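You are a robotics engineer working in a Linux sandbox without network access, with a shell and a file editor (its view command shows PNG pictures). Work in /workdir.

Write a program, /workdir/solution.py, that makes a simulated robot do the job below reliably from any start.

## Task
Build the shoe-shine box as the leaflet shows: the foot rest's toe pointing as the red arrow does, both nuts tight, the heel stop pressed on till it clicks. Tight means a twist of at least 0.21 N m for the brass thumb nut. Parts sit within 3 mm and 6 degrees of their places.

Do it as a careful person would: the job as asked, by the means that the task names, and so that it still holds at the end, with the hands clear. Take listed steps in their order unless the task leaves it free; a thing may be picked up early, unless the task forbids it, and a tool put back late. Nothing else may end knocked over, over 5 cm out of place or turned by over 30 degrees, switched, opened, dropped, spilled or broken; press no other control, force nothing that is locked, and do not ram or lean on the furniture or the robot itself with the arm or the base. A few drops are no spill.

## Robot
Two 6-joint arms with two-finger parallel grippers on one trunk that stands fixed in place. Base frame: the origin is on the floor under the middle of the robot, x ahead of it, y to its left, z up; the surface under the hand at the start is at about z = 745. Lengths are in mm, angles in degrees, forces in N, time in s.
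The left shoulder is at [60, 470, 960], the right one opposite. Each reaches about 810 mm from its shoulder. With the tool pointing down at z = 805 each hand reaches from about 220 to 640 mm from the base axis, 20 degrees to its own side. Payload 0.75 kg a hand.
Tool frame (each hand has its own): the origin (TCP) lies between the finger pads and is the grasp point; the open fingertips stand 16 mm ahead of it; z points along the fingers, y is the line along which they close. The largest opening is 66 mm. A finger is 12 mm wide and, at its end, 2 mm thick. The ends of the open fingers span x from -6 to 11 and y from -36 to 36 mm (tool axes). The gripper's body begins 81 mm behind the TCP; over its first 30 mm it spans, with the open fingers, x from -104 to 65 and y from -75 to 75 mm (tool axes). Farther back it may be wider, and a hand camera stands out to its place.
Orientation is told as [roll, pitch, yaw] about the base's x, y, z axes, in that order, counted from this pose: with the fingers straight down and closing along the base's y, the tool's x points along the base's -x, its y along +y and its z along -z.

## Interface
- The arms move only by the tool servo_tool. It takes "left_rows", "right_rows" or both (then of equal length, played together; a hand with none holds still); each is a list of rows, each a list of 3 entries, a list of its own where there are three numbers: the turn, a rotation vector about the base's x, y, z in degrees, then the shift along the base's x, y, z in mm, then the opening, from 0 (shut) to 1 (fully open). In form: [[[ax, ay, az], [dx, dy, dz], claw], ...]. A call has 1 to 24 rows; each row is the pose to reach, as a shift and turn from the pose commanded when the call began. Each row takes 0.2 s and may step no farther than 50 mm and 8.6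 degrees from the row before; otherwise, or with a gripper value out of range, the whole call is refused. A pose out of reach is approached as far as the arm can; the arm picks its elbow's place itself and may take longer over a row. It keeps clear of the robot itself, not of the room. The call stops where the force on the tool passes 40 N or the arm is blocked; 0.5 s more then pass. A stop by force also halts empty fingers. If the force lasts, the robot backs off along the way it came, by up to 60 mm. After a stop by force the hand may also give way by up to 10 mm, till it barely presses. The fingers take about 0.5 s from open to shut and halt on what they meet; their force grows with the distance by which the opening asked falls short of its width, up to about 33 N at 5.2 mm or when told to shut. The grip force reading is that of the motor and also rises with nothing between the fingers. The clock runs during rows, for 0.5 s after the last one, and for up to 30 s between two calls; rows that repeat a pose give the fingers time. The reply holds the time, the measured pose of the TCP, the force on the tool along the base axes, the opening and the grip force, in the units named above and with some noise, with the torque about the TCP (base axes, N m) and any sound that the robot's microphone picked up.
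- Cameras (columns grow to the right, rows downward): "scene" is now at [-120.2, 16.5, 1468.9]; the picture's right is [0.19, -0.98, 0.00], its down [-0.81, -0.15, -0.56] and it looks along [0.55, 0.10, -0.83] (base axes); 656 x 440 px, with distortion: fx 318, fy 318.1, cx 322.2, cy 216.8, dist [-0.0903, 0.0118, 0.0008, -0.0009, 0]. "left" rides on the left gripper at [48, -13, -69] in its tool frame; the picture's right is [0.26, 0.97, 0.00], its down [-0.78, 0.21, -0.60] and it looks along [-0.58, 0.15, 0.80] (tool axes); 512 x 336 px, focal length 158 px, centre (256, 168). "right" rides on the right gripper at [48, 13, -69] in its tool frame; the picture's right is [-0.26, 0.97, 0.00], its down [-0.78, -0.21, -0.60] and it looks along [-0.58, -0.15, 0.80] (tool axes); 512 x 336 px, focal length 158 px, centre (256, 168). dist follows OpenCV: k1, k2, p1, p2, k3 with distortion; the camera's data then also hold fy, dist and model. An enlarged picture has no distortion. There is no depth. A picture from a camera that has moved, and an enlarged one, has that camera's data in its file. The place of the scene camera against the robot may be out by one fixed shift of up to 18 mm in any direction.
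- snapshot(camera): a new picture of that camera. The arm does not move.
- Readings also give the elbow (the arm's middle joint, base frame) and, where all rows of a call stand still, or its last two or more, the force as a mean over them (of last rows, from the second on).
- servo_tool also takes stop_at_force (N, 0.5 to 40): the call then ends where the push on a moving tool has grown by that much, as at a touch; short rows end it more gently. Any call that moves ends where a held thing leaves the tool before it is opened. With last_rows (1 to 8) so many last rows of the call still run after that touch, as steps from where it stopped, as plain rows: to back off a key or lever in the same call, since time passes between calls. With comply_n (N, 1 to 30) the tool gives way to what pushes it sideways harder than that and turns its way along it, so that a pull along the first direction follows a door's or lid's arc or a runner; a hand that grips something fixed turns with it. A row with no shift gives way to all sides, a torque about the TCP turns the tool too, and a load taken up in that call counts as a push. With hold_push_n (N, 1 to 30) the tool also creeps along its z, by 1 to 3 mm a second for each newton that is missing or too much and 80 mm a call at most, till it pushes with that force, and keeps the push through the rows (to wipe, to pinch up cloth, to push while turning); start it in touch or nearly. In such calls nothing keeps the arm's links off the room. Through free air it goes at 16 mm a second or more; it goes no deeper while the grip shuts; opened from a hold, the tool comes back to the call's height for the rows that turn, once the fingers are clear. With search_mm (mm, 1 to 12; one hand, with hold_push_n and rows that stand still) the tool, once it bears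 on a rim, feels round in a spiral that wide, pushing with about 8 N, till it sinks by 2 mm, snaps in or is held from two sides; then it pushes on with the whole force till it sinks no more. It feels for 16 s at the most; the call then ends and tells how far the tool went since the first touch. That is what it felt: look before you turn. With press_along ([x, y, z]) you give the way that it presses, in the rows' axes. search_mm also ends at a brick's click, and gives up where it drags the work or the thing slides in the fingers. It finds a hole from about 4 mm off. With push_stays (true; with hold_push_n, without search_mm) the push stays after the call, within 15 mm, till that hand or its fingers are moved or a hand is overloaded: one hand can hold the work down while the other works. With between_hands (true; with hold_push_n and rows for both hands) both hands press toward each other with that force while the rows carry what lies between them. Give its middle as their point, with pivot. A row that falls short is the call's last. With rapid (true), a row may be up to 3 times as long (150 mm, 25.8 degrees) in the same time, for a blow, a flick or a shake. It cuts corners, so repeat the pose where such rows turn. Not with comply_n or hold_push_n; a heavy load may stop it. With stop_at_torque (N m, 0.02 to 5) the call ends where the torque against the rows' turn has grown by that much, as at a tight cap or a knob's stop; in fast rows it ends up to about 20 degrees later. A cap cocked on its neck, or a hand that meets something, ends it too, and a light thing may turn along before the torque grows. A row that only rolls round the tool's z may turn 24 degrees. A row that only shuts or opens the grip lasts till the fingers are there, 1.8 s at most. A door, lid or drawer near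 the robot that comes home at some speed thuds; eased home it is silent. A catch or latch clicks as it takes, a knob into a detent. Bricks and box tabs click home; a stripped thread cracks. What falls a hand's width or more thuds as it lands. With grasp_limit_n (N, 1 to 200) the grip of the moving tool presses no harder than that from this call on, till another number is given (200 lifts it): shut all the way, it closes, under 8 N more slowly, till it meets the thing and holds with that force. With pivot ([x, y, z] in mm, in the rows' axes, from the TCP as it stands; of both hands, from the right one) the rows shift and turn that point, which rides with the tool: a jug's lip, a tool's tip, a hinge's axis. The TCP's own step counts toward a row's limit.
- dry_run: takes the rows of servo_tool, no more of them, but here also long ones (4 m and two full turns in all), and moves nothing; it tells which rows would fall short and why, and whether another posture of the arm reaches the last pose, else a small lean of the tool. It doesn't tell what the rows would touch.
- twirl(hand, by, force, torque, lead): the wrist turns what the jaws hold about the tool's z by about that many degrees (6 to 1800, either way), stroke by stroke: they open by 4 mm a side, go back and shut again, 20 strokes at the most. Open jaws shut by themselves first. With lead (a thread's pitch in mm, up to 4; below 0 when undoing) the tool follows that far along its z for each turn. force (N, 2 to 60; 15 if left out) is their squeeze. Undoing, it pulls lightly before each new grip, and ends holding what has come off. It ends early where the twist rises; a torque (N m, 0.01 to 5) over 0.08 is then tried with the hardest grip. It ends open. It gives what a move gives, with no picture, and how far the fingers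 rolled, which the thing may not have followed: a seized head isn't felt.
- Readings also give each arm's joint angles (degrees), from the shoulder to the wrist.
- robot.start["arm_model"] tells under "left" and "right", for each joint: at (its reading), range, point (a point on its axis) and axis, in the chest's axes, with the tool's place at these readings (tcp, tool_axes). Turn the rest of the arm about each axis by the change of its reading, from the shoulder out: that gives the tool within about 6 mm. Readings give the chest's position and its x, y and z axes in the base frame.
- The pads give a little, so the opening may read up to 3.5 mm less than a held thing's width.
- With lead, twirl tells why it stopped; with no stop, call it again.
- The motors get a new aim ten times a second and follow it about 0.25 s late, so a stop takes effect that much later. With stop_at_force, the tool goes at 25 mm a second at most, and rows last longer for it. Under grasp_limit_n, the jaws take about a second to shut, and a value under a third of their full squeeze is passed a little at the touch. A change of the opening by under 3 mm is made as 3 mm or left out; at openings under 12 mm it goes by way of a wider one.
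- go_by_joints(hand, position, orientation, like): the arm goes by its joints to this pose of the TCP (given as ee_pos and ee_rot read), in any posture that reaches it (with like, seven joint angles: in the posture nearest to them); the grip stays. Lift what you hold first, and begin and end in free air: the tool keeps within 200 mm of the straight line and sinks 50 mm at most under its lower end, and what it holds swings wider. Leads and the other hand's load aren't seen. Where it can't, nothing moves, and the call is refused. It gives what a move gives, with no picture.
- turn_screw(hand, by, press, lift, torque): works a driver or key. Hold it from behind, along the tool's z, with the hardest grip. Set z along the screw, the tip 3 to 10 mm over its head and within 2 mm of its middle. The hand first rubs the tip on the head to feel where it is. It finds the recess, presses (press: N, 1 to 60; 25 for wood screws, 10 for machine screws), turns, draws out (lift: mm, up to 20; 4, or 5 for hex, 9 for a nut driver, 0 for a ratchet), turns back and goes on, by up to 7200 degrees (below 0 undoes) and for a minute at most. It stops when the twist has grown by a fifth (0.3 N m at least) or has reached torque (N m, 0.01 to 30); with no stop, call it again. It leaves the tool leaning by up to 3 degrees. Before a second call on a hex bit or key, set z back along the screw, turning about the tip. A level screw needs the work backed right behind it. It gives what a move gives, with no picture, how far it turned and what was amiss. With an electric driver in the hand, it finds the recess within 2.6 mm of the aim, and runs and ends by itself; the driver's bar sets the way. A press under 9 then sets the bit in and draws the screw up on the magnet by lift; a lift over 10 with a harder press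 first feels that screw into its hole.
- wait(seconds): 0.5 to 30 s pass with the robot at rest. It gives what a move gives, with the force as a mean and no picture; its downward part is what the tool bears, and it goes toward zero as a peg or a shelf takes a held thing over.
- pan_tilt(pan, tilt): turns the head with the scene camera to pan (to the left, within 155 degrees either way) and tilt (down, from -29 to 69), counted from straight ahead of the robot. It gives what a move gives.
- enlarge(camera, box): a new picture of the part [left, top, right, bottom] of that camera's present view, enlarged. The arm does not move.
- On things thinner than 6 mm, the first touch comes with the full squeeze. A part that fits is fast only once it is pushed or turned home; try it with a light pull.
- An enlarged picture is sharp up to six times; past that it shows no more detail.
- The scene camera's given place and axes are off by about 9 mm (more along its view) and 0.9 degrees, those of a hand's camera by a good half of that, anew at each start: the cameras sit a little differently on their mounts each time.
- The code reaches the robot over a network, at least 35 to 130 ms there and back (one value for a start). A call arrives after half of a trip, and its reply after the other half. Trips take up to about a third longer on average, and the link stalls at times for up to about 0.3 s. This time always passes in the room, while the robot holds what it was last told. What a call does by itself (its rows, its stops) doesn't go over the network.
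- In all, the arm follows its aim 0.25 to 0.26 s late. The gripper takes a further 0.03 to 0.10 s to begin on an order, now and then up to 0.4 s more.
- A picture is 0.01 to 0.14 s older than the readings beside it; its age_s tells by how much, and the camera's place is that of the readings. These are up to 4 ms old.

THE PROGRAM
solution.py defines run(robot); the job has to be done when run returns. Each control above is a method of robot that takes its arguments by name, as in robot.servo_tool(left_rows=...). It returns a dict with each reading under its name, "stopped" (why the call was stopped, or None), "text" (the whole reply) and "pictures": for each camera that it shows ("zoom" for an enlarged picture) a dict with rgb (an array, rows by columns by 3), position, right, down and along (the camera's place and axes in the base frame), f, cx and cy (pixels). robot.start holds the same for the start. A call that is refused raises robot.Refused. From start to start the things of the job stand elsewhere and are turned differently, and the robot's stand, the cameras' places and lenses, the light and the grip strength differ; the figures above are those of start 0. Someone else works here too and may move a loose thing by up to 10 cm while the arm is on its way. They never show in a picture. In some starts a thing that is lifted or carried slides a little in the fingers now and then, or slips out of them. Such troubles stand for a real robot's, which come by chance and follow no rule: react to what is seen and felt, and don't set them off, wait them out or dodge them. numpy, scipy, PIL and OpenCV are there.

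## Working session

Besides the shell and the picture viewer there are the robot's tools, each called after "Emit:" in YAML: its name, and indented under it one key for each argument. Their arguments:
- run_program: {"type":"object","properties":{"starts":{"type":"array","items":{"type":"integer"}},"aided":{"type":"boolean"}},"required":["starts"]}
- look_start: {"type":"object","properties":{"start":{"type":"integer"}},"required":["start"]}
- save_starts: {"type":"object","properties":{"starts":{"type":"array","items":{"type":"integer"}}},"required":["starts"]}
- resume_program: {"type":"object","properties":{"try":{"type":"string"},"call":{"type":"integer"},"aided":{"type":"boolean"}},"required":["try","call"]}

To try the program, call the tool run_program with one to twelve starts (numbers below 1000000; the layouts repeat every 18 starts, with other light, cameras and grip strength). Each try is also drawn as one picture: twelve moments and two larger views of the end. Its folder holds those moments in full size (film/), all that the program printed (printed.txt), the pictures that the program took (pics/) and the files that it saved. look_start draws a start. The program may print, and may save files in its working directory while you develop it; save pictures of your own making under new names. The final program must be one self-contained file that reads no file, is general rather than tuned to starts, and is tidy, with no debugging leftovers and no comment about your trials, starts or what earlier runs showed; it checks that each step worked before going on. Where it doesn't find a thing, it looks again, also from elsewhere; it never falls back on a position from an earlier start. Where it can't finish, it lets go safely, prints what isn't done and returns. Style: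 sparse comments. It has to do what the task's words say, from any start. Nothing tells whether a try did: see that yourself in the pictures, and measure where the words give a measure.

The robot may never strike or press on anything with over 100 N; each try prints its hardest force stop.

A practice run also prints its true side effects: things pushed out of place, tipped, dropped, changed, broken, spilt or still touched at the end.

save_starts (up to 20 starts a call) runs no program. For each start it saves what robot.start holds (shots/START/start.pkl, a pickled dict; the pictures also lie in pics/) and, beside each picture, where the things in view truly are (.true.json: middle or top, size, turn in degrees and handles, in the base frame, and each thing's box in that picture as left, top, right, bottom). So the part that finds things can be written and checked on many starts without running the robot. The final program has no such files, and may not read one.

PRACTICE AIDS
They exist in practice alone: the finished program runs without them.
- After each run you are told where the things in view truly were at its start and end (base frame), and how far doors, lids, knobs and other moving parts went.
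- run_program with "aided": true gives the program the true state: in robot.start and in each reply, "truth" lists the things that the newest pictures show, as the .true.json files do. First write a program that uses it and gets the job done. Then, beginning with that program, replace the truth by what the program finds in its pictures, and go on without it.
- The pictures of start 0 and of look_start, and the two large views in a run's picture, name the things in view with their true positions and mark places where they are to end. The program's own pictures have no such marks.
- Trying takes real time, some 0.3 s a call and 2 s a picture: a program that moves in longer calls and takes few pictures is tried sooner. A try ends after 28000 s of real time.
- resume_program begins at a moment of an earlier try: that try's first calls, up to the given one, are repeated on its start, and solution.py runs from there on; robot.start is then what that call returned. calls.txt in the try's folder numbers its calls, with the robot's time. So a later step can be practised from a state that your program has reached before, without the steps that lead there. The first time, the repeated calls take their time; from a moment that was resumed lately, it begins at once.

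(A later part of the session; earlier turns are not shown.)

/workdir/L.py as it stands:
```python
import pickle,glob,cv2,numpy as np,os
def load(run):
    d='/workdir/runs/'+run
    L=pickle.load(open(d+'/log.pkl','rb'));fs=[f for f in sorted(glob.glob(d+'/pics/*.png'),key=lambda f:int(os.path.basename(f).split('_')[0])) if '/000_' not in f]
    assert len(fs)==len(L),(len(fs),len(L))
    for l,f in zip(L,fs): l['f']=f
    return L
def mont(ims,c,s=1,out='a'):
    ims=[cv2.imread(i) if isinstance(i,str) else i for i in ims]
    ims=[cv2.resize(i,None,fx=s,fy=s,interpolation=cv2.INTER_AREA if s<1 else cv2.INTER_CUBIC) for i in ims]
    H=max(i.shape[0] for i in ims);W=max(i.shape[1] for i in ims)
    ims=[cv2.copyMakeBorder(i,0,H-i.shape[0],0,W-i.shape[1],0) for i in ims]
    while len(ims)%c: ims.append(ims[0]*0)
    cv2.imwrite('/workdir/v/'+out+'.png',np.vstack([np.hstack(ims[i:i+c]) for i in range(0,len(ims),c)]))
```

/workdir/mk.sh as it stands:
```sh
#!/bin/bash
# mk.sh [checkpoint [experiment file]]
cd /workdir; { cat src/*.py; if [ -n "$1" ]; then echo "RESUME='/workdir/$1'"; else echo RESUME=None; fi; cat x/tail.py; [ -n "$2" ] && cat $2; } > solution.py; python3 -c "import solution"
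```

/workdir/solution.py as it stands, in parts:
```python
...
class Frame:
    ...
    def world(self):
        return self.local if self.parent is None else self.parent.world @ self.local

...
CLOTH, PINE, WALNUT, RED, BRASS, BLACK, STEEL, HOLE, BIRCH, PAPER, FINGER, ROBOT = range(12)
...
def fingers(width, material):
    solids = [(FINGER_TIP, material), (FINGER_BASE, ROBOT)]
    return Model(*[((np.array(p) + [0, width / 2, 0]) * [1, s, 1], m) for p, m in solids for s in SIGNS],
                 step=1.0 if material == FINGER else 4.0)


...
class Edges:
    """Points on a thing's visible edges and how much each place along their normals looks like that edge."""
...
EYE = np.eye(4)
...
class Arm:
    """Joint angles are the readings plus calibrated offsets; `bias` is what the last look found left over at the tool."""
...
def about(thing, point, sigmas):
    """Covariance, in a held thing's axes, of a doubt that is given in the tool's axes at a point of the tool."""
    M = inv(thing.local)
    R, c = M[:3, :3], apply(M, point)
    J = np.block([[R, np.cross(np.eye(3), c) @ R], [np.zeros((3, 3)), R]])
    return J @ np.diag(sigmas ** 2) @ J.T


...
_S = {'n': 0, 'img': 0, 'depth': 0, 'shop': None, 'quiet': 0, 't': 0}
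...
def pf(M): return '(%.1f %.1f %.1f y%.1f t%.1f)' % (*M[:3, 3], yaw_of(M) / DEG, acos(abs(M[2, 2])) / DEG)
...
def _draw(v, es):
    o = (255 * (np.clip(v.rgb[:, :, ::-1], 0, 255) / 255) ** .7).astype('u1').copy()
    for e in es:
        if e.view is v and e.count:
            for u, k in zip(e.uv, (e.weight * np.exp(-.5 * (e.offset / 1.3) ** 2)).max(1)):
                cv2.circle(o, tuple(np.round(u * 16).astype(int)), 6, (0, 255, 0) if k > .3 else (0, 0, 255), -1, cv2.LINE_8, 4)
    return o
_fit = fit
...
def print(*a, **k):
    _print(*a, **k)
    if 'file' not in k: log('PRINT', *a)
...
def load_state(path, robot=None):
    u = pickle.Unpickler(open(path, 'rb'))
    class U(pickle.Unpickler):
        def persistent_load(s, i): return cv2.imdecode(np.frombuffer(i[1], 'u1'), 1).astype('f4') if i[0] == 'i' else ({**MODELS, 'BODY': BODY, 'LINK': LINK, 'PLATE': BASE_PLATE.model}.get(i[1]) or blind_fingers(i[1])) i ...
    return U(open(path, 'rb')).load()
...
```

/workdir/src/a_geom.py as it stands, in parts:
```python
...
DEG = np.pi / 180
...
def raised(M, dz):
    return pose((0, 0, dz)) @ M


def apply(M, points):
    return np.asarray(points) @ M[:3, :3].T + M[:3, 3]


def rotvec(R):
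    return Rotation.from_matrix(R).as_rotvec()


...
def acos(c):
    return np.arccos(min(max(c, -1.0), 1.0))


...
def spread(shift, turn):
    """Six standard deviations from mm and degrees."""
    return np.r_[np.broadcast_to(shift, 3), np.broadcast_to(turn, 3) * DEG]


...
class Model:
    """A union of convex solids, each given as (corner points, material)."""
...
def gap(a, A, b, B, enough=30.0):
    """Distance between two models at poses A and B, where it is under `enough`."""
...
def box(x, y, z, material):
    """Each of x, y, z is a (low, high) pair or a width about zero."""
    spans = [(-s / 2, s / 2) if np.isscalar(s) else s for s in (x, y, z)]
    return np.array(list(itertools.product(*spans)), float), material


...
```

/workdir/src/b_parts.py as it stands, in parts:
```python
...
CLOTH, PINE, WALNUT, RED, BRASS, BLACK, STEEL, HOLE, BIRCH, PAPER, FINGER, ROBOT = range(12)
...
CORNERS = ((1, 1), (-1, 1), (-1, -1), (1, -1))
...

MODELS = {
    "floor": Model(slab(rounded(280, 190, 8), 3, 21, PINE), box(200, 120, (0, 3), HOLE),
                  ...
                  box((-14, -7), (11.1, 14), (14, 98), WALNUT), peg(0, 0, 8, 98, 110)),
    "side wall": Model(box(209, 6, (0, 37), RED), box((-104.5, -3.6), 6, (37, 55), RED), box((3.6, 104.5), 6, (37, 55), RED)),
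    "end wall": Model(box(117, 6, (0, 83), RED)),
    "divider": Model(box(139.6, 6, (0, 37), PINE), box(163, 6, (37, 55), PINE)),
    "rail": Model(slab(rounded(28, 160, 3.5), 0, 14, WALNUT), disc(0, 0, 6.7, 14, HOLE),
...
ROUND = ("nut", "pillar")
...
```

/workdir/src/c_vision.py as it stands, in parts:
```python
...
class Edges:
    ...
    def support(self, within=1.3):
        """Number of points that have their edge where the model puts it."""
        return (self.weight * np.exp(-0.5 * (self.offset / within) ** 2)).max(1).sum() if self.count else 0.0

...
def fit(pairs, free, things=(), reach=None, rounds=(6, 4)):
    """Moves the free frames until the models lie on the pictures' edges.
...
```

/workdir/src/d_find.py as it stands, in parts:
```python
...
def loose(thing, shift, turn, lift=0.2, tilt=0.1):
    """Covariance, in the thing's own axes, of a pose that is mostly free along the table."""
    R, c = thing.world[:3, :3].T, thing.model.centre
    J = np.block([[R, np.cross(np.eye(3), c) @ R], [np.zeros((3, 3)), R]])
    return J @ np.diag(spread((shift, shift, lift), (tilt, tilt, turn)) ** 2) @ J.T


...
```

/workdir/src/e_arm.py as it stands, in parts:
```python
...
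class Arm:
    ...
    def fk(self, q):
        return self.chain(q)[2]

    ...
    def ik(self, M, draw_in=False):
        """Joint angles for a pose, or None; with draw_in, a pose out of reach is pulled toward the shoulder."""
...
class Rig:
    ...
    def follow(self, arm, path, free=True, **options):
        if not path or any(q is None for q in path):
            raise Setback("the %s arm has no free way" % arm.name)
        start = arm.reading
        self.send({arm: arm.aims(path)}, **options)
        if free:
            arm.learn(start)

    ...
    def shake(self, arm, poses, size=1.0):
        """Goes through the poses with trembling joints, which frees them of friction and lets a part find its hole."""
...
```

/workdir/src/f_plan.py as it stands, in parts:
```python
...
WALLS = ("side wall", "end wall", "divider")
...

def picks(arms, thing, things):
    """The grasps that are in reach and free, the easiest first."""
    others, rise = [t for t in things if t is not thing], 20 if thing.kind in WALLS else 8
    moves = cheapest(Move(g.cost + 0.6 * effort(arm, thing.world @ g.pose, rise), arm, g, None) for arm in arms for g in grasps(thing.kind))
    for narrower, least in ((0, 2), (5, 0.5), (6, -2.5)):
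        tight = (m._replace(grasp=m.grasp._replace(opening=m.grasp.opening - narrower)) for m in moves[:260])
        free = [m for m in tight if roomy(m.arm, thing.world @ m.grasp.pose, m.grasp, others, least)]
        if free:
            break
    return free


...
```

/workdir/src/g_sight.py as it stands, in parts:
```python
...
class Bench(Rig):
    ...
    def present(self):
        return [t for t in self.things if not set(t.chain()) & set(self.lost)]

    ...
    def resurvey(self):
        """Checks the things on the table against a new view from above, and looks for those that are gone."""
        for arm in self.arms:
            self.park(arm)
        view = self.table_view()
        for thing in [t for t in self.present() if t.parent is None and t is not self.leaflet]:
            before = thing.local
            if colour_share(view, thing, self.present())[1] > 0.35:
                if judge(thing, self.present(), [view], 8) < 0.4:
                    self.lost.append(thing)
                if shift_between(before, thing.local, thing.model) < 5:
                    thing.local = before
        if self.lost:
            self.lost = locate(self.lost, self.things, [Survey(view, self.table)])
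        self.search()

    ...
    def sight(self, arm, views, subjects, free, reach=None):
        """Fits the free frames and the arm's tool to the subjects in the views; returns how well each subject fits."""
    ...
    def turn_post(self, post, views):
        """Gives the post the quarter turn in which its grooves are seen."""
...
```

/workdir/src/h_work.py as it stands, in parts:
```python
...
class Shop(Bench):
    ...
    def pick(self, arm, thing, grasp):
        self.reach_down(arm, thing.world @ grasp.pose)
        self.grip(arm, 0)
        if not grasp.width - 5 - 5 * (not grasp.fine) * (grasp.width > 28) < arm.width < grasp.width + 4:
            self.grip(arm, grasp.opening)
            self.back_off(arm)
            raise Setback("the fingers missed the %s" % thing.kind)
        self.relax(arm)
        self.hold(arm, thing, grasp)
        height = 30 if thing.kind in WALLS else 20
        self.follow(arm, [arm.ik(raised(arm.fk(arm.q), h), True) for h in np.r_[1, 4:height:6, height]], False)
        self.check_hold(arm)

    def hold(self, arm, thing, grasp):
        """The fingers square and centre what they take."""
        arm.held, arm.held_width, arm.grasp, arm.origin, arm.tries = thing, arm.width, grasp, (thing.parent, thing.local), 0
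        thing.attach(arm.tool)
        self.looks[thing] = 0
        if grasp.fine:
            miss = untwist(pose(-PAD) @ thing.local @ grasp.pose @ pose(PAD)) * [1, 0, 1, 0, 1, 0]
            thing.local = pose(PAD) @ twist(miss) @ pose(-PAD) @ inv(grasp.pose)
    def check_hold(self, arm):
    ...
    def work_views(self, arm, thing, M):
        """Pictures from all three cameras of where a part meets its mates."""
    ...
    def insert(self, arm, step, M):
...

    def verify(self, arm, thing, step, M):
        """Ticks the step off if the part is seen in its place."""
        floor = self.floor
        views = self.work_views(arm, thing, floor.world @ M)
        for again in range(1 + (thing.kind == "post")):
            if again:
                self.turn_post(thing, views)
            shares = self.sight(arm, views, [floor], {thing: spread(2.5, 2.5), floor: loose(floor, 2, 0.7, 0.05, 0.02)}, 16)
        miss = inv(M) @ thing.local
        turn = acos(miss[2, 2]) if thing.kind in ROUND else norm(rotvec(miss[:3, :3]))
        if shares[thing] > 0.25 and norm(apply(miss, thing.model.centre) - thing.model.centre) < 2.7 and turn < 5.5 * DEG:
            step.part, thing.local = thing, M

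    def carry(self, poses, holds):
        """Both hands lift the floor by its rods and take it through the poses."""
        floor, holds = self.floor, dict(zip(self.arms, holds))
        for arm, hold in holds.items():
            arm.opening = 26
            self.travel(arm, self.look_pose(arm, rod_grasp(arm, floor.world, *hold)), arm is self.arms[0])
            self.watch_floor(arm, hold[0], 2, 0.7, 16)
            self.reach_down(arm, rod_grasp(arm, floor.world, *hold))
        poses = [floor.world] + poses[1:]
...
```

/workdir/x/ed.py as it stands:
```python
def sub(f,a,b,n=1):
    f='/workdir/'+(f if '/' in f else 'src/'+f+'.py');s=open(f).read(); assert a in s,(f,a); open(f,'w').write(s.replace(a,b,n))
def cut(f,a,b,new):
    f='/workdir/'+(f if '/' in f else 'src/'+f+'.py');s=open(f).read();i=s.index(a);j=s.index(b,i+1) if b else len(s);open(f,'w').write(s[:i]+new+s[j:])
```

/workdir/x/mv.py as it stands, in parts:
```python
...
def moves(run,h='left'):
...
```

```bash
cd /workdir && export OMP_NUM_THREADS=1 OPENBLAS_NUM_THREADS=1 && python3 - <<'E'
import sys; sys.path.insert(0,'x')
from ed import *
sub('b_parts','''MODELS = {''','''def board(length, height, material, bevels=1):
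    """A 6 mm board that is bevelled along its lower edge, or along both."""
    profile = [(1.6, 0), (3, 3.4)] + ([(3, height - 3.4), (1.6, height)] if bevels == 2 else [(3, height)])
    return np.array([(a * length / 2, b * y, z) for a, b in CORNERS for y, z in profile]), material


MODELS = {''')
sub('b_parts','Model(box(209, 6, (0, 37), RED),','Model(board(209, 37, RED),')
sub('b_parts','Model(box(117, 6, (0, 83), RED))','Model(board(117, 83, RED, 2))')
sub('b_parts','Model(box(139.6, 6, (0, 37), PINE),','Model(board(139.6, 37, PINE),')
sub('f_plan','''def picks(arms, thing, things):
    """The grasps that are in reach and free, the easiest first."""
    others, rise = [t for t in things if t is not thing], 20 if thing.kind in WALLS else 8
''','''def free_height(thing, things):
    """How far a thing has to go up to be out of whatever it stands in."""
    return next((h for h in range(4, 100, 4) if all(
        gap(thing.model, raised(thing.world, h), t.model, t.world, 3) > 2 for t in things if t is not thing)), 100)


def picks(arms, thing, things):
    """The grasps that are in reach and free, the easiest first."""
    others, rise = [t for t in things if t is not thing], free_height(thing, things) + 2
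''')
sub('h_work','''        self.hold(arm, thing, grasp)
        height = 30 if thing.kind in WALLS else 20
        self.follow(arm, [arm.ik(raised(arm.fk(arm.q), h), True) for h in np.r_[1, 4:height:6, height]], False)
        self.check_hold(arm)
''','''        self.hold(arm, thing, grasp)
        self.lift(arm)
        self.check_hold(arm)

    def lift(self, arm):
        """Draws the held thing straight up until it is free."""
        height = max(free_height(arm.held, self.present()) + 10, 20)
        if height > 45:
            self.shake(arm, [raised(arm.tool.world, h) for h in np.r_[1:height:3, [height] * 5]], 0.5)
        else:
            self.follow(arm, [arm.ik(raised(arm.fk(arm.q), h), True) for h in np.r_[1, 4:height:6, height]], False)
''')
sub('h_work','''                    self.lost.append(thing)
        self.resurvey()

    def stand_by''','''                    self.lost.append(thing)
            elif thing and free_height(thing, self.present()) > 4:
                self.lift(arm)
        self.resurvey()

    def stand_by''')
cut('h_work','    def verify(','    def carry(','''    def verify(self, arm, thing, step, M):
        """Ticks the step off if the part is seen in its place, or fits the pictures as well there as anywhere."""
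        floor = self.floor
        views = self.work_views(arm, thing, floor.world @ M)
        for again in range(1 + (thing.kind == "post")):
            if again:
                self.turn_post(thing, views)
            share = self.sight(arm, views, [floor], {thing: spread(2.5, 2.5), floor: loose(floor, 2, 0.7, 0.05, 0.02)}, 16)[thing]
        found, miss = thing.local, inv(M) @ thing.local
        turn = acos(miss[2, 2]) if thing.kind in ROUND else norm(rotvec(miss[:3, :3]))
        close = norm(apply(miss, thing.model.centre) - thing.model.centre) < 2.7 and turn < 5.5 * DEG
        supports = []
        for thing.local in (found, M):
            edges, _ = fit([(view, thing) for view in views], {thing: spread(0.15, 0.15)}, self.present())
            supports.append(sum(e.support() for e in edges))
        if share > 0.25 and (close or supports[1] > 0.95 * supports[0] and turn < 45 * DEG):
            step.part, thing.local = thing, M
        else:
            thing.local = found

''')
E
./mk.sh; sed -n '/^ 12[5-9]\|^ 13[0-9]\|^ 14[0-5]/p' runs/018_start14/log.txt | cut -c1-190; python3 -c "
import L
L.mont(['runs/018_start14/ov/077_0.jpg'],1,2)"
```

```text
 125     mv miss [-2.36  0.44 -3.76] [ 0.26  0.86 -0.31] F [-9.4  0.8  0.2] w 39.8
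 126     mv miss [-0.78  1.03 -1.63] [ 0.1  -0.    0.09] F [10.6 -2.1 -0.7] w 39.8
 130   fit#75 post:0.62/182 | post[1.8 -3.8 0.2 -0.6 -1.6 0.1]
 130  put L (625.0 550.0 745.0 y-45.0 t0.0) t231 c47
 132   fit#76 post:0.65/248 | post[-0.0 -0.6 -0.1 -0.1 0.0 -0.2]
 133     mv miss [0.05 1.42 0.68] [-0.3  -0.16  0.18] F [ 0.4 -0.1  1.2] w 26.9
 134     mv miss [1.41 1.63 4.83] [ 0.13 -0.27 -0.21] F [-3.5  0.3  6.1] w 26.9
 134   let_go L t239 c47
 137  CK
 137  approach L post(626.1 551.2 745.0 y-45.1 t0.0) g(0.0 4.0 90.0 y0.0 t0.0) t242 c50
 138   inspect L post(626.1 551.2 745.0 y-45.1 t0.0) t248 c50
 139    fit#77 post:0.79/281 | T[0.3 -0.4 -8.4 1.4 -0.8 -0.0] post[-0.6 1.9 -0.9 -0.1 0.1 0.2]
 139    -> True
 139   -> True
 139  pick L post(619.2 548.4 742.9 y-44.9 t0.1) g(0.0 4.0 90.0 y0.0 t0.0) t248 c51
 141     mv miss [0.35 1.73 1.12] [ 0.11 -0.25 -0.21] F [ 0.4 -0.7  0.9] w 39.8
 142     mv miss [1.15 0.99 0.98] [ 0.06 -0.16 -0.26] F [-1.5  0.4  1. ] w 39.8
 145  PRINT Setback: the fingers missed the post
 145  recover t257 c51
 145   resurvey t257 c51
 145    park L t257 c51
```

View /workdir/v/a.png

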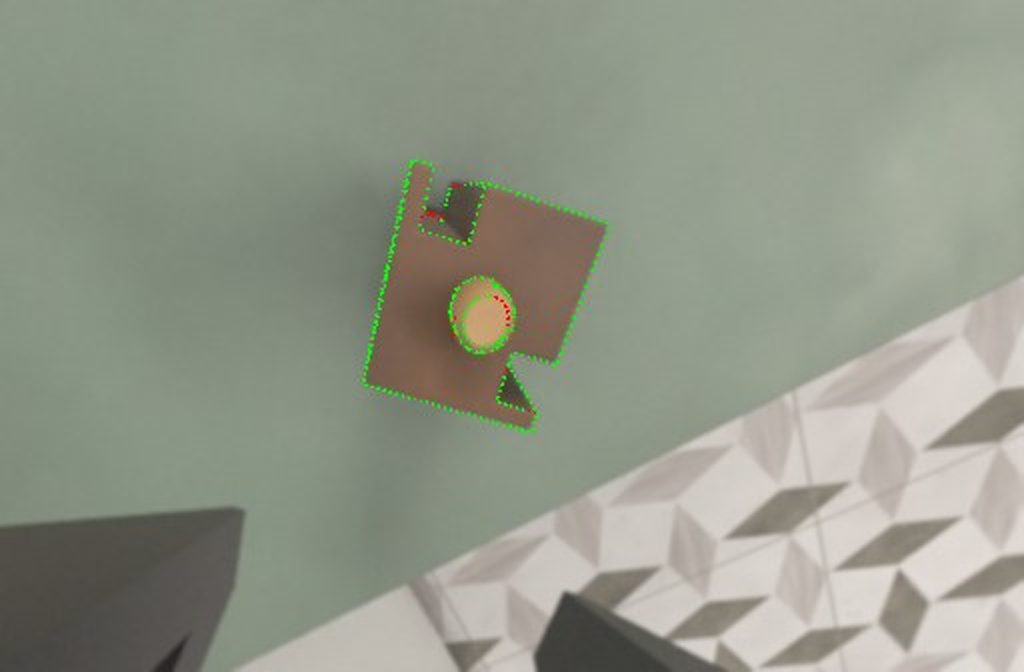

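```bash
cd /workdir && grep -A16 -E "^(134|137|138|139|140|142|143) " runs/018_start14/replies.txt | grep -E "^[0-9]+ |left_ee_pos|left_ee_rot|left_joint|time|left_grip_w" | cut -c1-200; ls runs/018_start14/pics | head -90 | tail -30 | tr '\n' ' '; grep -E "^ *(13[6-9]|140)" runs/018_start14/calls.txt | cut -c1-250
```

```text
134 servo_tool {} time: 238.9
left_ee_pos: [613.0, 561.8, 833.0]
left_ee_rot: [0.9, -39.8, 50.1]
left_grip_width: 26.9
left_joint angles: [1.0, 37.6, 0.0, 88.1, -51.9, 40.2, 88.2]
137 servo_tool {} time: 242.2
left_ee_pos: [611.6, 559.6, 872.4]
left_ee_rot: [1.6, -38.8, 49.9]
left_grip_width: 39.8
left_joint angles: [1.2, 33.5, 0.0, 86.4, -45.8, 44.7, 80.8]
138 servo_tool {} time: 248.2
left_ee_pos: [632.5, 571.3, 889.6]
left_ee_rot: [0.8, 2.0, 49.1]
left_grip_width: 39.8
left_joint angles: [-10.3, 60.6, 0.0, 23.0, 0.7, 98.5, 38.9]
139 enlarge {'camera': 'left', 'box': [169, 0, 407, 156]} 2.15 times; it has an f, cx and cy of its own
140 servo_tool {} time: 250.4
left_ee_pos: [623.3, 536.6, 871.5]
left_ee_rot: [-0.3, 1.4, 48.1]
left_grip_width: 40.7
left_joint angles: [-7.1, 51.4, 0.0, 44.2, 1.1, 85.3, 40.8]
142 servo_tool {} time: 253.5
left_ee_pos: [611.7, 556.2, 827.4]
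left_ee_rot: [2.6, 3.3, 49.5]
left_grip_width: 39.8
left_joint angles: [-8.9, 54.6, 0.0, 46.7, 0.2, 83.0, 40.4]
143 servo_tool {} time: 254.7
left_ee_pos: [611.2, 555.8, 825.4]
left_ee_rot: [2.6, 3.4, 49.5]
left_grip_width: 0.0
left_joint angles: [-8.9, 54.6, 0.0, 47.1, 0.3, 82.6, 40.4]
075_zoom.json 075_zoom.png 086_zoom.json 086_zoom.png 087_zoom.json 087_zoom.png 090_zoom.json 090_zoom.png 098_zoom.json 098_zoom.png 1001_zoom.json 1001_zoom.png 1002_zoom.json 1002_zoom.png 1003_zoom.json 1003_zoom.png 1006_zoom.json 1006_zoom.png 1007_zoom.json 1007_zoom.png 1008_zoom.json 1008_zoom.png 1011_zoom.json 1011_zoom.png 1012_zoom.json 1012_zoom.png 1013_zoom.json 1013_zoom.png 1015_zoom.json 1015_zoom.png 136 240.6 s servo_tool
137 242.2 s servo_tool
138 248.2 s servo_tool
139 248.3 s enlarge
140 250.4 s servo_tool
```

```bash
cd /workdir && grep -A24 -E "^140 " runs/018_start14/replies.txt | grep -v right_ | cut -c1-200; grep -A8 -E "^141 " runs/018_start14/replies.txt | grep -v right_ | cut -c1-200; cat > t38.py <<'E'
from solution import *
import pickle
f=open('runs/018_start14/moves.pkl','rb'); a=Arm('left')
while True:
    try: d=pickle.load(f)
    except EOFError: break
    if 'left' in d and d['left']['n'] in (138,140,141):
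        d=d['left']; print(d['n'],'off',d['off']/DEG,'r0',d['r0']/DEG,'r1',d['r1']/DEG, a.fk(d['r1'])[:3,3],a.fk(d['r1']+d['off'])[:3,3])
        for q in d['track'][-9:]: print('  ',q/DEG,a.fk(q)[:3,3])
E
python3 t38.py
```

```text
140 servo_tool {} time: 250.4
left_ee_pos: [623.3, 536.6, 871.5]
left_ee_rot: [-0.3, 1.4, 48.1]
left_wrist_force: [-2.0, -6.2, 18.1]
left_wrist_torque: [-0.23, -0.25, -0.02]
left_grip_width: 40.7
left_grip_force: 2.7
left_joint angles: [-7.1, 51.4, 0.0, 44.2, 1.1, 85.3, 40.8]
left_elbow: [330.1, 503.8, 1100.9]
left joints allow a turn about the tool's z of: [210.0, -130.0]
chest position: [-0.4, -0.5, 959.8]
chest axes: [[1.0, 0.0, 0.0003], [0.0, 1.0, 0.0005], [-0.0003, -0.0005, 1.0]]
head pan, tilt: [0.0, 48.1]
141 servo_tool {} time: 252.1
left_ee_pos: [610.9, 556.9, 843.5]
left_ee_rot: [2.6, 3.2, 49.5]
left_wrist_force: [0.4, -0.7, 0.9]
141 servo_tool {} time: 252.1
left_ee_pos: [610.9, 556.9, 843.5]
left_ee_rot: [2.6, 3.2, 49.5]
left_wrist_force: [0.4, -0.7, 0.9]
left_wrist_torque: [0.03, -0.01, 0.06]
left_grip_width: 39.8
left_grip_force: 0.0
left_joint angles: [-9.0, 53.3, 0.0, 46.0, 0.2, 84.8, 40.4]
left_elbow: [333.0, 512.9, 1091.0]
138 off [-0.81  0.42 -0.53  0.84 -2.66  3.67] r0 [ -1.16  33.49  86.38  45.82  44.71 -80.79] r1 [ 10.26  60.57  22.99  -0.68  98.51 -38.91] [632.51 571.31 889.6 ] [643.57 567.76 887.94]
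   [  2.88  40.14  64.33  28.82  64.6  -64.61] [627.73 585.62 901.55]
   [  4.16  43.07  57.61  23.88  70.48 -60.3 ] [629.77 587.83 901.35]
   [  5.44  46.01  50.89  18.94  76.36 -55.99] [631.1  587.66 901.55]
   [  6.72  48.95  44.18  13.99  82.24 -51.68] [631.72 585.56 902.54]
   [  8.    51.89  37.46   9.05  88.12 -47.36] [631.48 582.05 904.61]
   [  9.28  54.84  30.75   4.11  94.01 -43.05] [630.1  577.65 907.95]
   [ 10.56  57.79  24.05  -0.83  99.89 -38.74] [627.25 572.87 912.56]
   [ 10.56  57.79  24.05  -0.83  99.89 -38.74] [627.25 572.87 912.56]
   [ 10.56  59.73  24.04  -0.83  97.76 -38.74] [632.62 573.86 892.71]
140 off [-0.81  0.42 -0.53  0.84 -2.66  3.67] r0 [ 10.26  60.57  22.99  -0.68  98.51 -38.91] r1 [  7.14  51.43  44.18  -1.12  85.26 -40.83] [623.29 536.6  871.51] [634.54 532.73 870.17]
   [  9.28  54.39  32.32  -0.16  94.05 -40.1 ] [627.96 562.23 903.83]
   [  8.58  50.27  42.19   0.06  89.51 -40.99] [615.25 554.03 893.45]
   [  8.6   52.36  44.01   0.07  87.15 -41.02] [613.47 553.91 863.42]
   [  8.61  53.04  45.4    0.07  85.08 -41.04] [613.63 554.08 849.41]
141 off [-0.81  0.42 -0.53  0.84 -2.66  3.67] r0 [  7.14  51.43  44.18  -1.12  85.26 -40.83] r1 [  9.02  53.32  46.02  -0.15  84.8  -40.4 ] [610.91 556.9  843.5 ] [622.28 553.52 841.62]
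   [  7.24  51.02  43.67  -0.81  85.28 -41.07] [625.52 538.95 878.17]
   [  7.79  51.43  44.2   -0.61  85.18 -40.72] [622.44 544.76 871.39]
   [  8.22  51.92  44.69  -0.39  85.1  -40.49] [619.31 549.42 864.06]
   [  8.66  52.45  45.09  -0.17  85.05 -40.46] [616.18 554.09 856.73]
   [  9.09  53.04  45.4    0.07  85.04 -40.44] [613.05 558.75 849.4 ]
```

```bash
cd /workdir && sed -n '/^ 14[5-9]\|^ 15[0-9]/p' runs/018_start14/log.txt | cut -c1-170 | head -30; ls runs/018_start14/pics | grep -E '^1[2-5][0-9]_.*png' | tr '\n' ' '; cat runs/018_start14/pics/139_zoom.json; ls runs/018_start14 runs/018_start14/film; python3 -c "
import L,glob
fs=sorted(f for f in glob.glob('runs/018_start14/pics/1[2-5][0-9]_*.png'))
L.mont(fs[:12],3,0.9)"
```

```text
 145  PRINT Setback: the fingers missed the post
 145  recover t257 c51
 145   resurvey t257 c51
 145    park L t257 c51
 146    park R t262 c51
 154    fit#78 floo:0.80/219 post:0.76/147 | floo[0.3 0.4 0.6 -0.0 0.1 -0.1]
 154    fit#79 rack:0.48/269 divi:0.83/189 side:0.73/256 side:0.75/247 end :0.71/155 end :0.68/145 | rack[0.2 0.3 -0.4 0.0 0.0 -0.0]
 154    fit#80 brid:0.74/282 | brid[-0.1 0.1 -0.2 0.0 -0.0 -0.0]
 154    fit#81 foot:0.88/243 | foot[-0.1 0.1 0.1 -0.0 -0.0 0.1]
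 154    fit#82 rail:0.91/176 | rail[0.1 -0.1 -0.0 0.0 -0.0 0.0]
 154    fit#83 rail:0.88/191 | rail[0.1 -0.0 -0.0 0.0 0.0 -0.0]
 154    fit#84 post:0.02/261 | post[3.6 0.7 0.0 -0.0 -0.0 12.3]
 154    fit#85 post:0.59/168 | post[0.4 0.2 0.0 -0.0 -0.0 0.1]
 154    fit#86 post:0.03/255 | post[-0.0 3.7 1.1 2.9 0.0 0.0]
 154    fit#87 pill:0.81/90 | pill[-0.0 0.2 -0.0 0.0 -0.0 1.1]
 154    fit#88 pill:0.79/104 | pill[-0.1 -0.0 -0.0 0.0 -0.0 1.6]
 154    fit#89 nut:0.80/60 | nut[-0.2 0.1 -0.0 0.0 0.0 2.2]
 154    fit#90 nut:0.74/72 | nut[0.1 -0.0 -0.0 0.0 0.0 -0.4]
 154    fit#91 heel:0.90/62 | heel[0.0 0.0 0.0 0.0 -0.0 -0.7]
 154    search t269 c56
 154  CK
 154  approach L post(786.7 241.7 745.0 y-3.8 t0.0) g(-12.4 -0.0 88.5 y180.0 t60.0) t269 c59
 156   inspect L post(786.7 241.7 745.0 y-3.8 t0.0) t287 c59
 157    fit#92 post:0.65/234 | T[-0.2 0.0 0.2 0.0 -0.1 0.0] post[-0.3 -0.2 0.0 0.0 -0.0 -0.0]
 157    -> False
 157   -> False
 157  CK
 157  approach L post(496.4 244.4 772.3 y163.7 t84.0) g(-12.0 -0.0 74.0 y180.0 t90.0) t287 c65
 159   inspect L post(496.4 244.4 772.3 y163.7 t84.0) t301 c65
120_zoom.png 123_zoom.png 124_zoom.png 125_zoom.png 127_zoom.png 128_zoom.png 129_zoom.png 133_zoom.png 134_zoom.png 135_zoom.png 139_zoom.png 143_zoom.png 154_zoom.png 156_zoom.png {"position": [705.3, 358.4, 931.3], "right": [-0.2828, -0.9309, 0.2309], "down": [-0.9561, 0.2928, 0.0096], "along": [-0.0765, -0.2181, -0.973], "f": 365.6, "cx": 166.8, "cy": 389.2, "age_s": 0.033}runs/018_start14:
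calls.txt
ck
dump
film
film.png
log.txt
moves.pkl
ov
pics
printed.txt
replies.txt
solution.py

runs/018_start14/film:
00_0s.png
01_50s.png
02_109s.png
03_158s.png
04_240s.png
05_336s.png
06_532s.png
07_737s.png
08_913s.png
09_1071s.png
10_1323s.png
11_1530s.png
```

View /workdir/v/a.png

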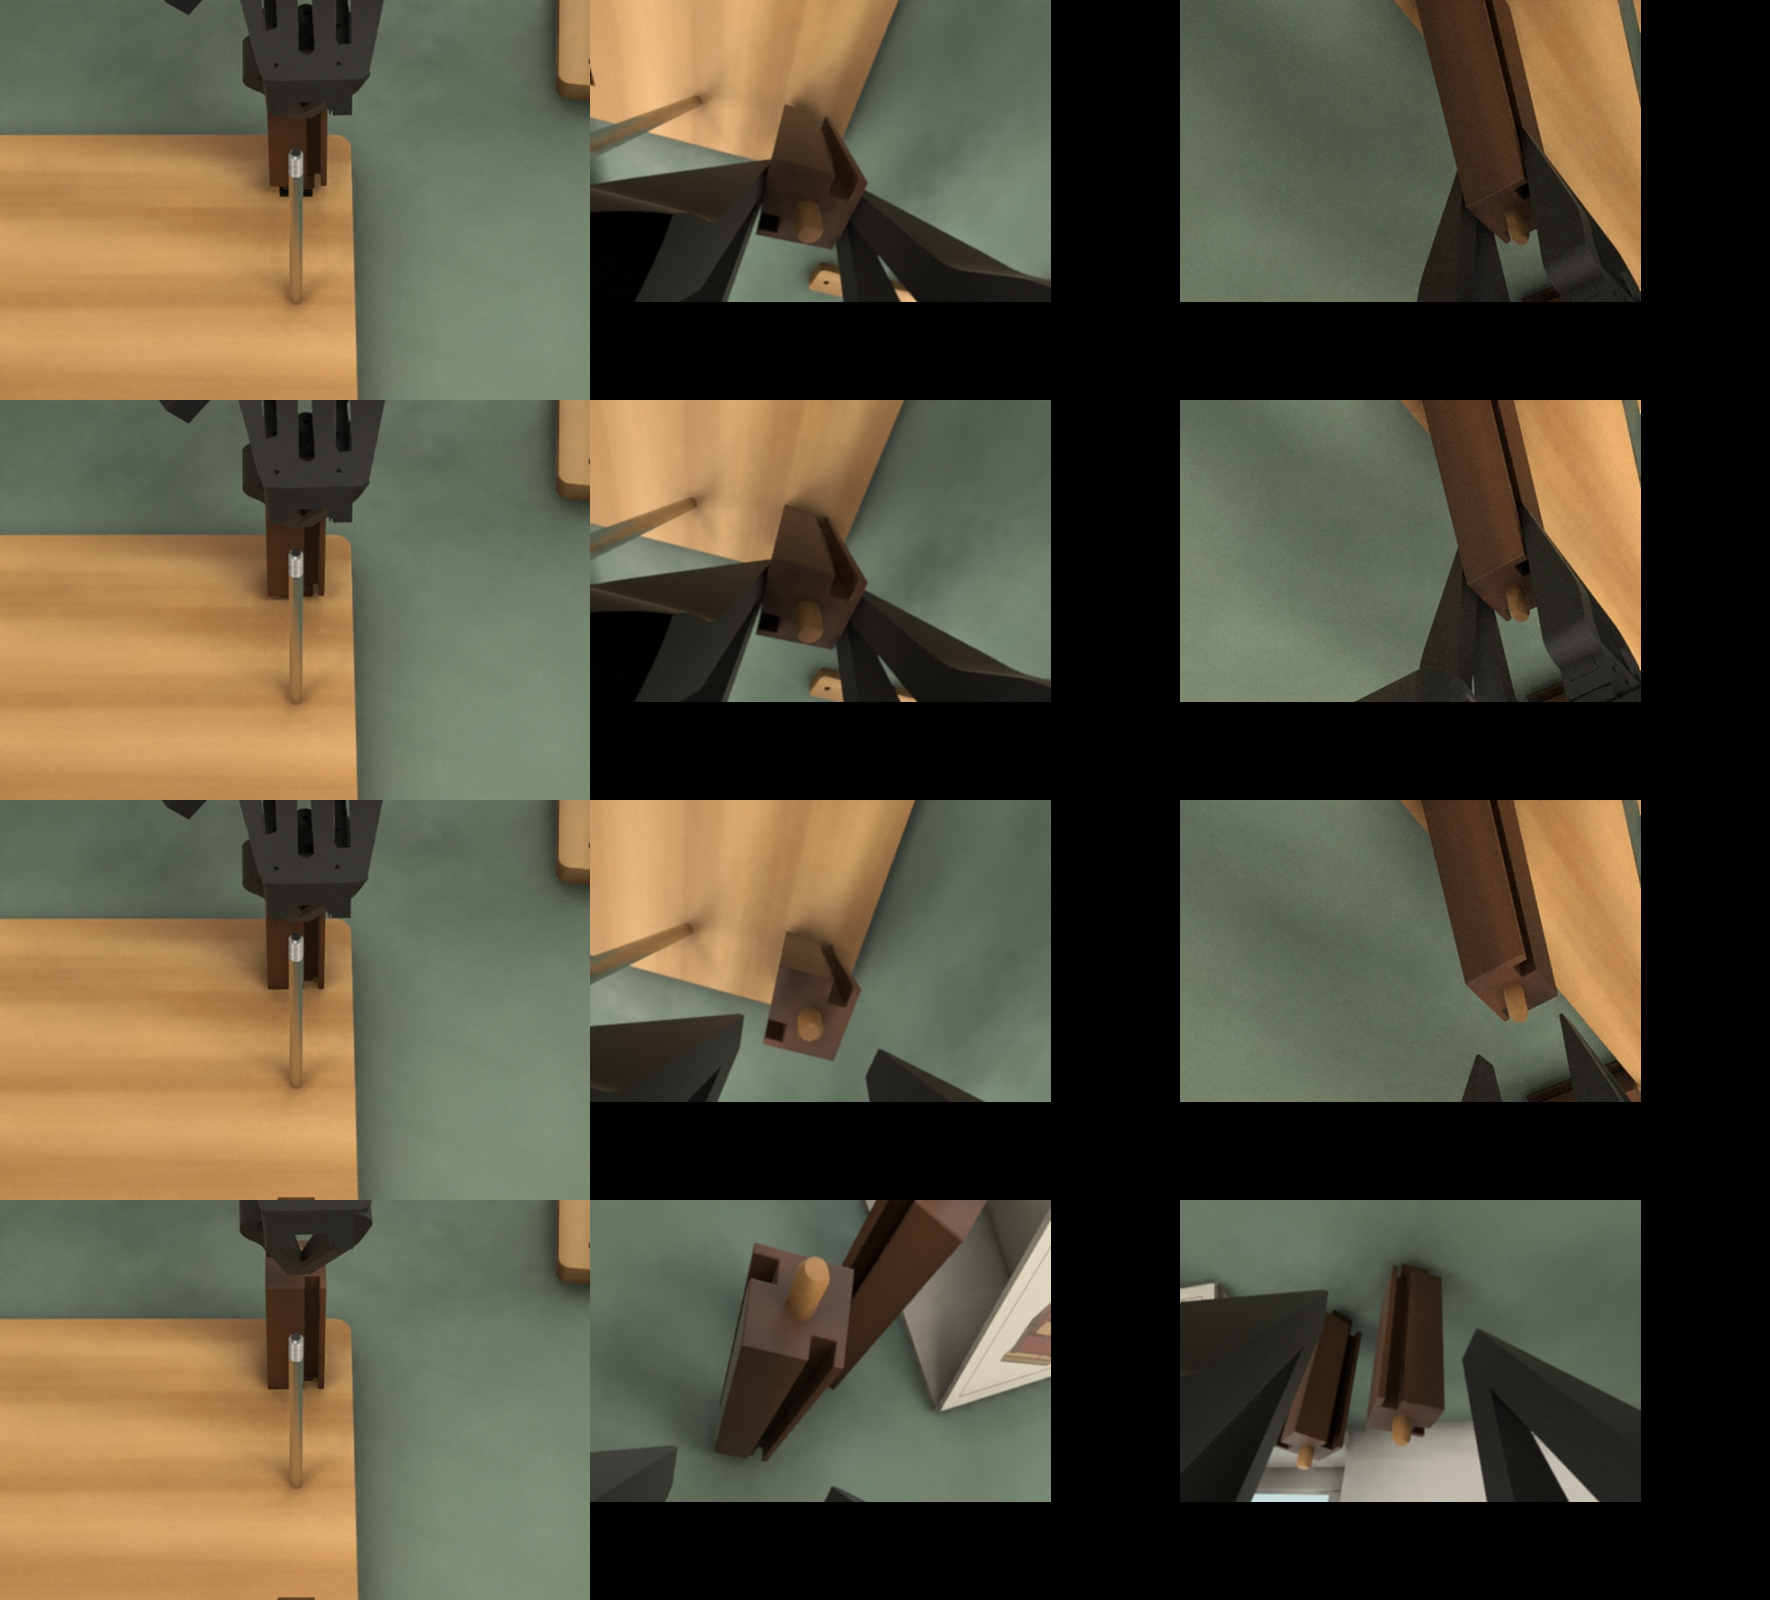

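```bash
cd /workdir && python3 -c "
import L,glob,json,os
fs=sorted(glob.glob('runs/018_start14/pics/*.json'),key=lambda f:int(os.path.basename(f).split('_')[0]))
k=[i for i,f in enumerate(fs) if abs(json.load(open(f))['f']-339.5)<2 and json.load(open(f))['position'][1]>500][0]
for f in fs[k-2:k+9]: print(f,json.load(open(f))['position'],json.load(open(f))['age_s'])
L.mont([f.replace('.json','.png') for f in [fs[k-2],fs[k-1],fs[k],fs[k+3],fs[k+5],fs[k+6]]],3,0.9)"
```

```text
runs/018_start14/pics/154_zoom.json [672.4, 332.0, 871.1] 0.037
runs/018_start14/pics/156_zoom.json [570.5, 490.6, 870.3] 0.039
runs/018_start14/pics/164_zoom.json [613.4, 528.2, 960.3] 0.034
runs/018_start14/pics/176_zoom.json [-107.7, 0.0, 1481.8] 0.036
runs/018_start14/pics/177_zoom.json [-107.7, 0.0, 1481.8] 0.039
runs/018_start14/pics/178_zoom.json [-107.7, 0.0, 1481.8] 0.032
runs/018_start14/pics/179_zoom.json [-107.7, 0.0, 1481.8] 0.036
runs/018_start14/pics/180_zoom.json [-107.7, 0.0, 1481.8] 0.052
runs/018_start14/pics/181_zoom.json [-107.7, 0.0, 1481.8] 0.022
runs/018_start14/pics/185_zoom.json [687.2, 279.5, 930.5] 0.054
runs/018_start14/pics/189_zoom.json [362.9, 239.9, 948.2] 0.05
```

View /workdir/v/a.png

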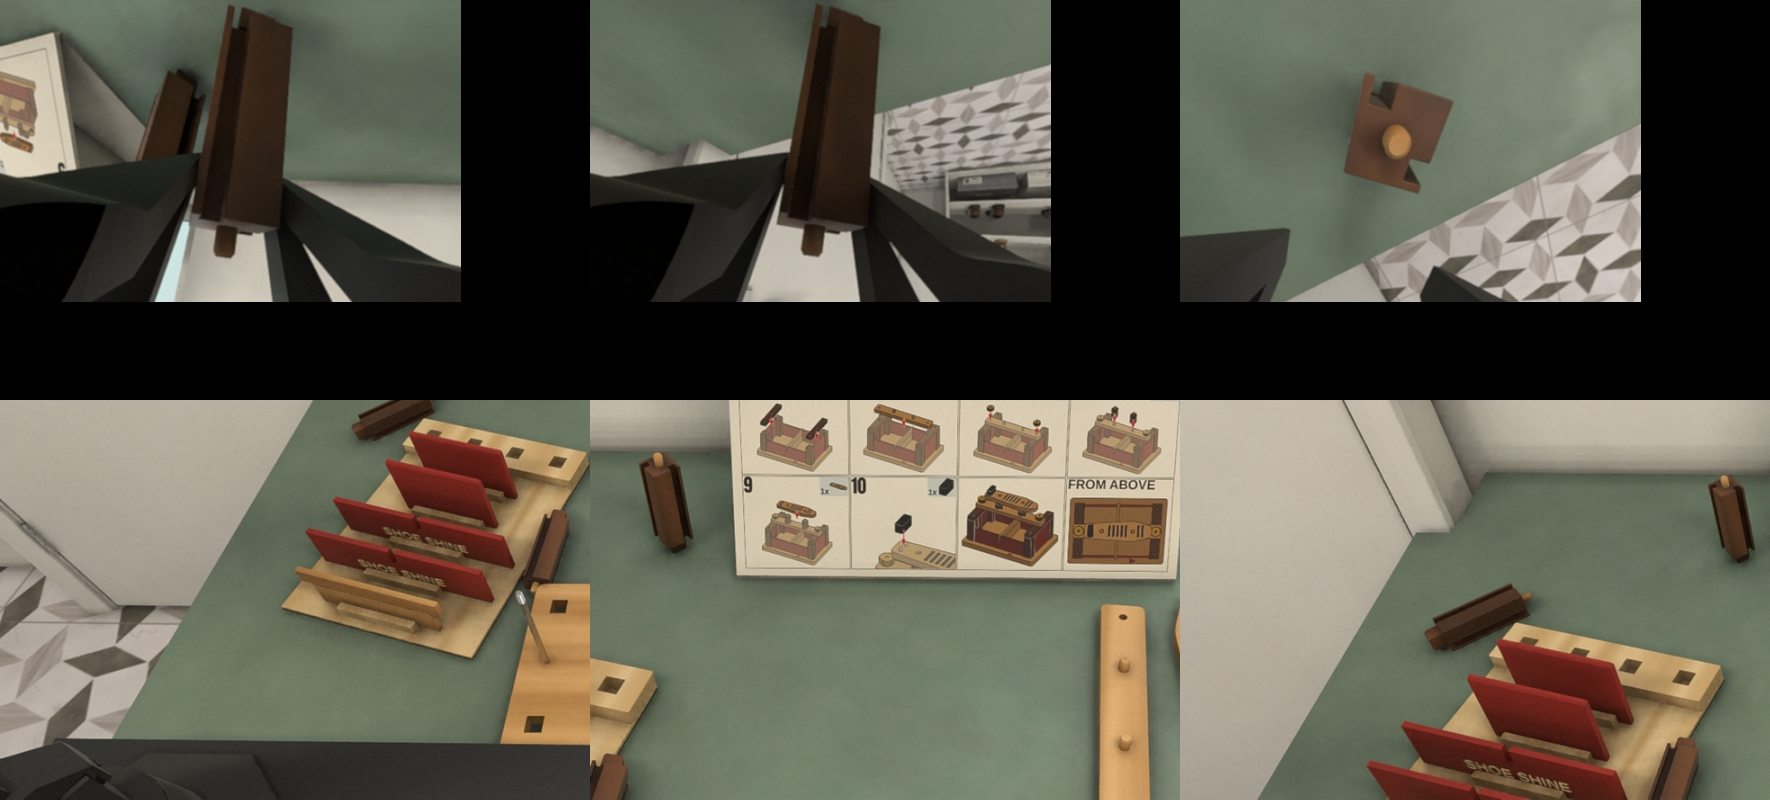

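```bash
cd /workdir && python3 -c "
import json,glob
from solution import *
f=sorted(glob.glob('shots/14/pics/*scene*.true.json'))[0]
for t in json.load(open(f)):
    if 'post' in t['name'] or 'rack' in t['name']: print({k:v for k,v in t.items() if k!='box'})
for n in sorted(int(x.split('/')[-1][:-4]) for x in glob.glob('runs/018_start14/ck/*.pkl'))[:9]:
    s,_,_=load_state('runs/018_start14/ck/%d.pkl'%n)
    print(n,[pf(t.world) for t in s.things if t.kind=='post'],[t.kind for t in s.lost])
" | cut -c1-260; sed -n '/^ 12[2-5]/p' runs/018_start14/log.txt | cut -c1-170
```

```text
 122     mv miss [ 1.45 -1.34  2.27] [ 0.04 -0.47 -0.27] F [ 6.9 -1.3 -1.4] w 39.8
 123     mv miss [-0.58 -0.92 -0.77] [-0.11  0.05  0.15] F [10.3 -2.2 -1.2] w 39.8
 124     mv miss [-2.83  0.12 -1.68] [0.13 0.53 0.09] F [-4.8 -0.2  0.6] w 39.8
 125     mv miss [-2.36  0.44 -3.76] [ 0.26  0.86 -0.31] F [-9.4  0.8  0.2] w 39.8Traceback (most recent call last):
  File "<string>", line 6, in <module>
    if 'post' in t['name'] or 'rack' in t['name']: print({k:v for k,v in t.items() if k!='box'})
                 ~^^^^^^^^
TypeError: string indices must be integers, not 'str'
```

```bash
cd /workdir && python3 -c "
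import json,glob
from solution import *
f=sorted(glob.glob('shots/14/pics/*scene*.true.json'))[0]
for t in json.load(open(f))['things']:
    if 'post' in t['name'] or 'rack' in t['name']: print({k:v for k,v in t.items() if k!='box'})
for n in sorted(int(x.split('/')[-1][:-4]) for x in glob.glob('runs/018_start14/ck/*.pkl'))[:9]:
    s,_,_=load_state('runs/018_start14/ck/%d.pkl'%n)
    print(n,[pf(t.world) for t in s.things if t.kind=='post'],[t.kind for t in s.lost])
" | cut -c1-260; sed -n '/^ 11[89]\|^ 12[0-2]/p' runs/018_start14/log.txt | cut -c1-170
```

```text
{'name': 'grooved corner post', 'centre': [569.0, 465.0, 806.0], 'size': [28.0, 28.0, 110.0], 'yaw': -9.0, 'tilt': 0, 'foot_top_z': [751.0, 861.0]}
{'name': 'grooved corner post', 'centre': [777.0, 249.0, 800.0], 'size': [28.0, 28.0, 110.0], 'yaw': -51.0, 'tilt': 0, 'foot_top_z': [745.0, 855.0]}
{'name': 'grooved corner post', 'centre': [475.0, 224.0, 772.0], 'size': [28.0, 28.0, 110.0], 'yaw': 90.0, 'tilt': 76, 'foot_top_z': [744.0, 801.0]}
{'name': 'grooved corner post', 'centre': [750.0, 306.0, 800.0], 'size': [28.0, 28.0, 110.0], 'yaw': -117.0, 'tilt': 0, 'foot_top_z': [745.0, 855.0]}
52 ['(761.3 300.6 744.9 y58.4 t0.0)', '(786.7 241.7 745.0 y-3.8 t0.0)', '(582.1 461.6 751.0 y-11.7 t0.0)', '(516.8 296.1 759.0 y-112.4 t90.0)'] []
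71 ['(761.3 300.6 744.9 y58.4 t0.0)', '(786.7 241.7 745.0 y-3.8 t0.0)', '(582.1 461.6 751.0 y-11.7 t0.0)', '(516.8 296.1 759.0 y-112.4 t90.0)'] []
88 ['(761.3 300.6 744.9 y58.4 t0.0)', '(786.7 241.7 745.0 y-3.8 t0.0)', '(366.3 -1.4 776.3 y-90.0 t0.4)', '(516.8 296.1 759.0 y-112.4 t90.0)'] []
114 ['(761.3 300.6 744.9 y58.4 t0.0)', '(786.7 241.7 745.0 y-3.8 t0.0)', '(367.9 0.1 752.0 y-89.6 t0.0)', '(516.8 296.1 759.0 y-112.4 t90.0)'] []
117 ['(759.6 298.7 744.2 y-117.4 t0.1)', '(786.7 241.7 745.0 y-3.8 t0.0)', '(367.9 0.1 752.0 y-89.6 t0.0)', '(516.8 296.1 759.0 y-112.4 t90.0)'] []
137 ['(626.1 551.2 745.0 y-45.1 t0.0)', '(786.7 241.7 745.0 y-3.8 t0.0)', '(367.9 0.1 752.0 y-89.6 t0.0)', '(516.8 296.1 759.0 y-112.4 t90.0)'] []
154 ['(496.4 244.4 772.3 y163.7 t84.0)', '(786.7 241.7 745.0 y-3.8 t0.0)', '(367.9 0.1 752.0 y-89.6 t0.0)', '(601.9 512.5 792.8 y1.3 t63.1)'] []
157 ['(496.4 244.4 772.3 y163.7 t84.0)', '(786.9 241.5 744.8 y-51.6 t0.1)', '(367.9 0.1 752.0 y-89.6 t0.0)', '(601.9 512.5 792.8 y1.3 t63.1)'] []
160 ['(496.8 246.1 761.8 y165.6 t88.9)', '(786.9 241.5 744.8 y-51.6 t0.1)', '(367.9 0.1 752.0 y-89.6 t0.0)', '(601.9 512.5 792.8 y1.3 t63.1)'] []
 119   inspect L post(759.6 298.7 744.2 y-117.4 t0.1) t219 c46
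 120    fit#74 post:0.66/215 | T[0.0 -0.0 -0.1 -0.0 -0.1 0.0] post[-0.1 0.3 -0.0 -0.0 -0.0 0.0]
 120    -> True
 120   -> True
 120  pick L post(763.2 298.8 744.1 y-117.4 t0.1) g(-0.0 -4.6 89.8 y90.0 t40.0) t219 c46
 122     mv miss [ 1.45 -1.34  2.27] [ 0.04 -0.47 -0.27] F [ 6.9 -1.3 -1.4] w 39.8
```

```bash
cd /workdir && export OMP_NUM_THREADS=1 OPENBLAS_NUM_THREADS=1 && cat > t39.py <<'E'
from solution import *
import solution as S, L
S._S['quiet']=1
pairs,free,things,reach=load_state('runs/018_start14/dump/077.pkl')
v,t=pairs[0]
print('cam',v.frame.world[:3,3],v.f,v.centre,'post',pf(t.world),'top',apply(t.world,(0,0,98)))
o0=S._draw(v,[Edges(v,t,things,4)])
for k in range(3):
    es,cov=S._fit(pairs,{t:about(Frame(EYE),np.array([0,0,98.]),spread(6,8))},things,14)
    print(pf(t.world),'top',apply(t.world,(0,0,98)),'axis',t.world[:3,2],es[0].share(),es[0].share(0.6))
o=S._draw(v,es+[Edges(v,Frame(EYE,v.frame.parent,fingers(39.8,FINGER)),[],4)] )
L.mont([o0,o],2,1.7)
E
python3 t39.py
```

```text
cam [624.25 530.94 948.94] 339.5 [186.7 360.9] post (618.3 546.6 743.8 y-45.1 t0.1) top [618.29 546.66 841.79]
(613.9 549.2 734.5 y-45.0 t2.3) top [617.89 549.42 832.39] axis [0.04 0.   1.  ] 0.8141682144542971 0.7217190847268816
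(613.9 549.2 734.4 y-45.0 t2.4) top [617.89 549.43 832.32] axis [0.04 0.   1.  ] 0.8147745285325916 0.7239713764848926
(613.9 549.2 734.4 y-45.0 t2.4) top [617.89 549.43 832.32] axis [0.04 0.   1.  ] 0.8149823058155009 0.7245518055981454
```

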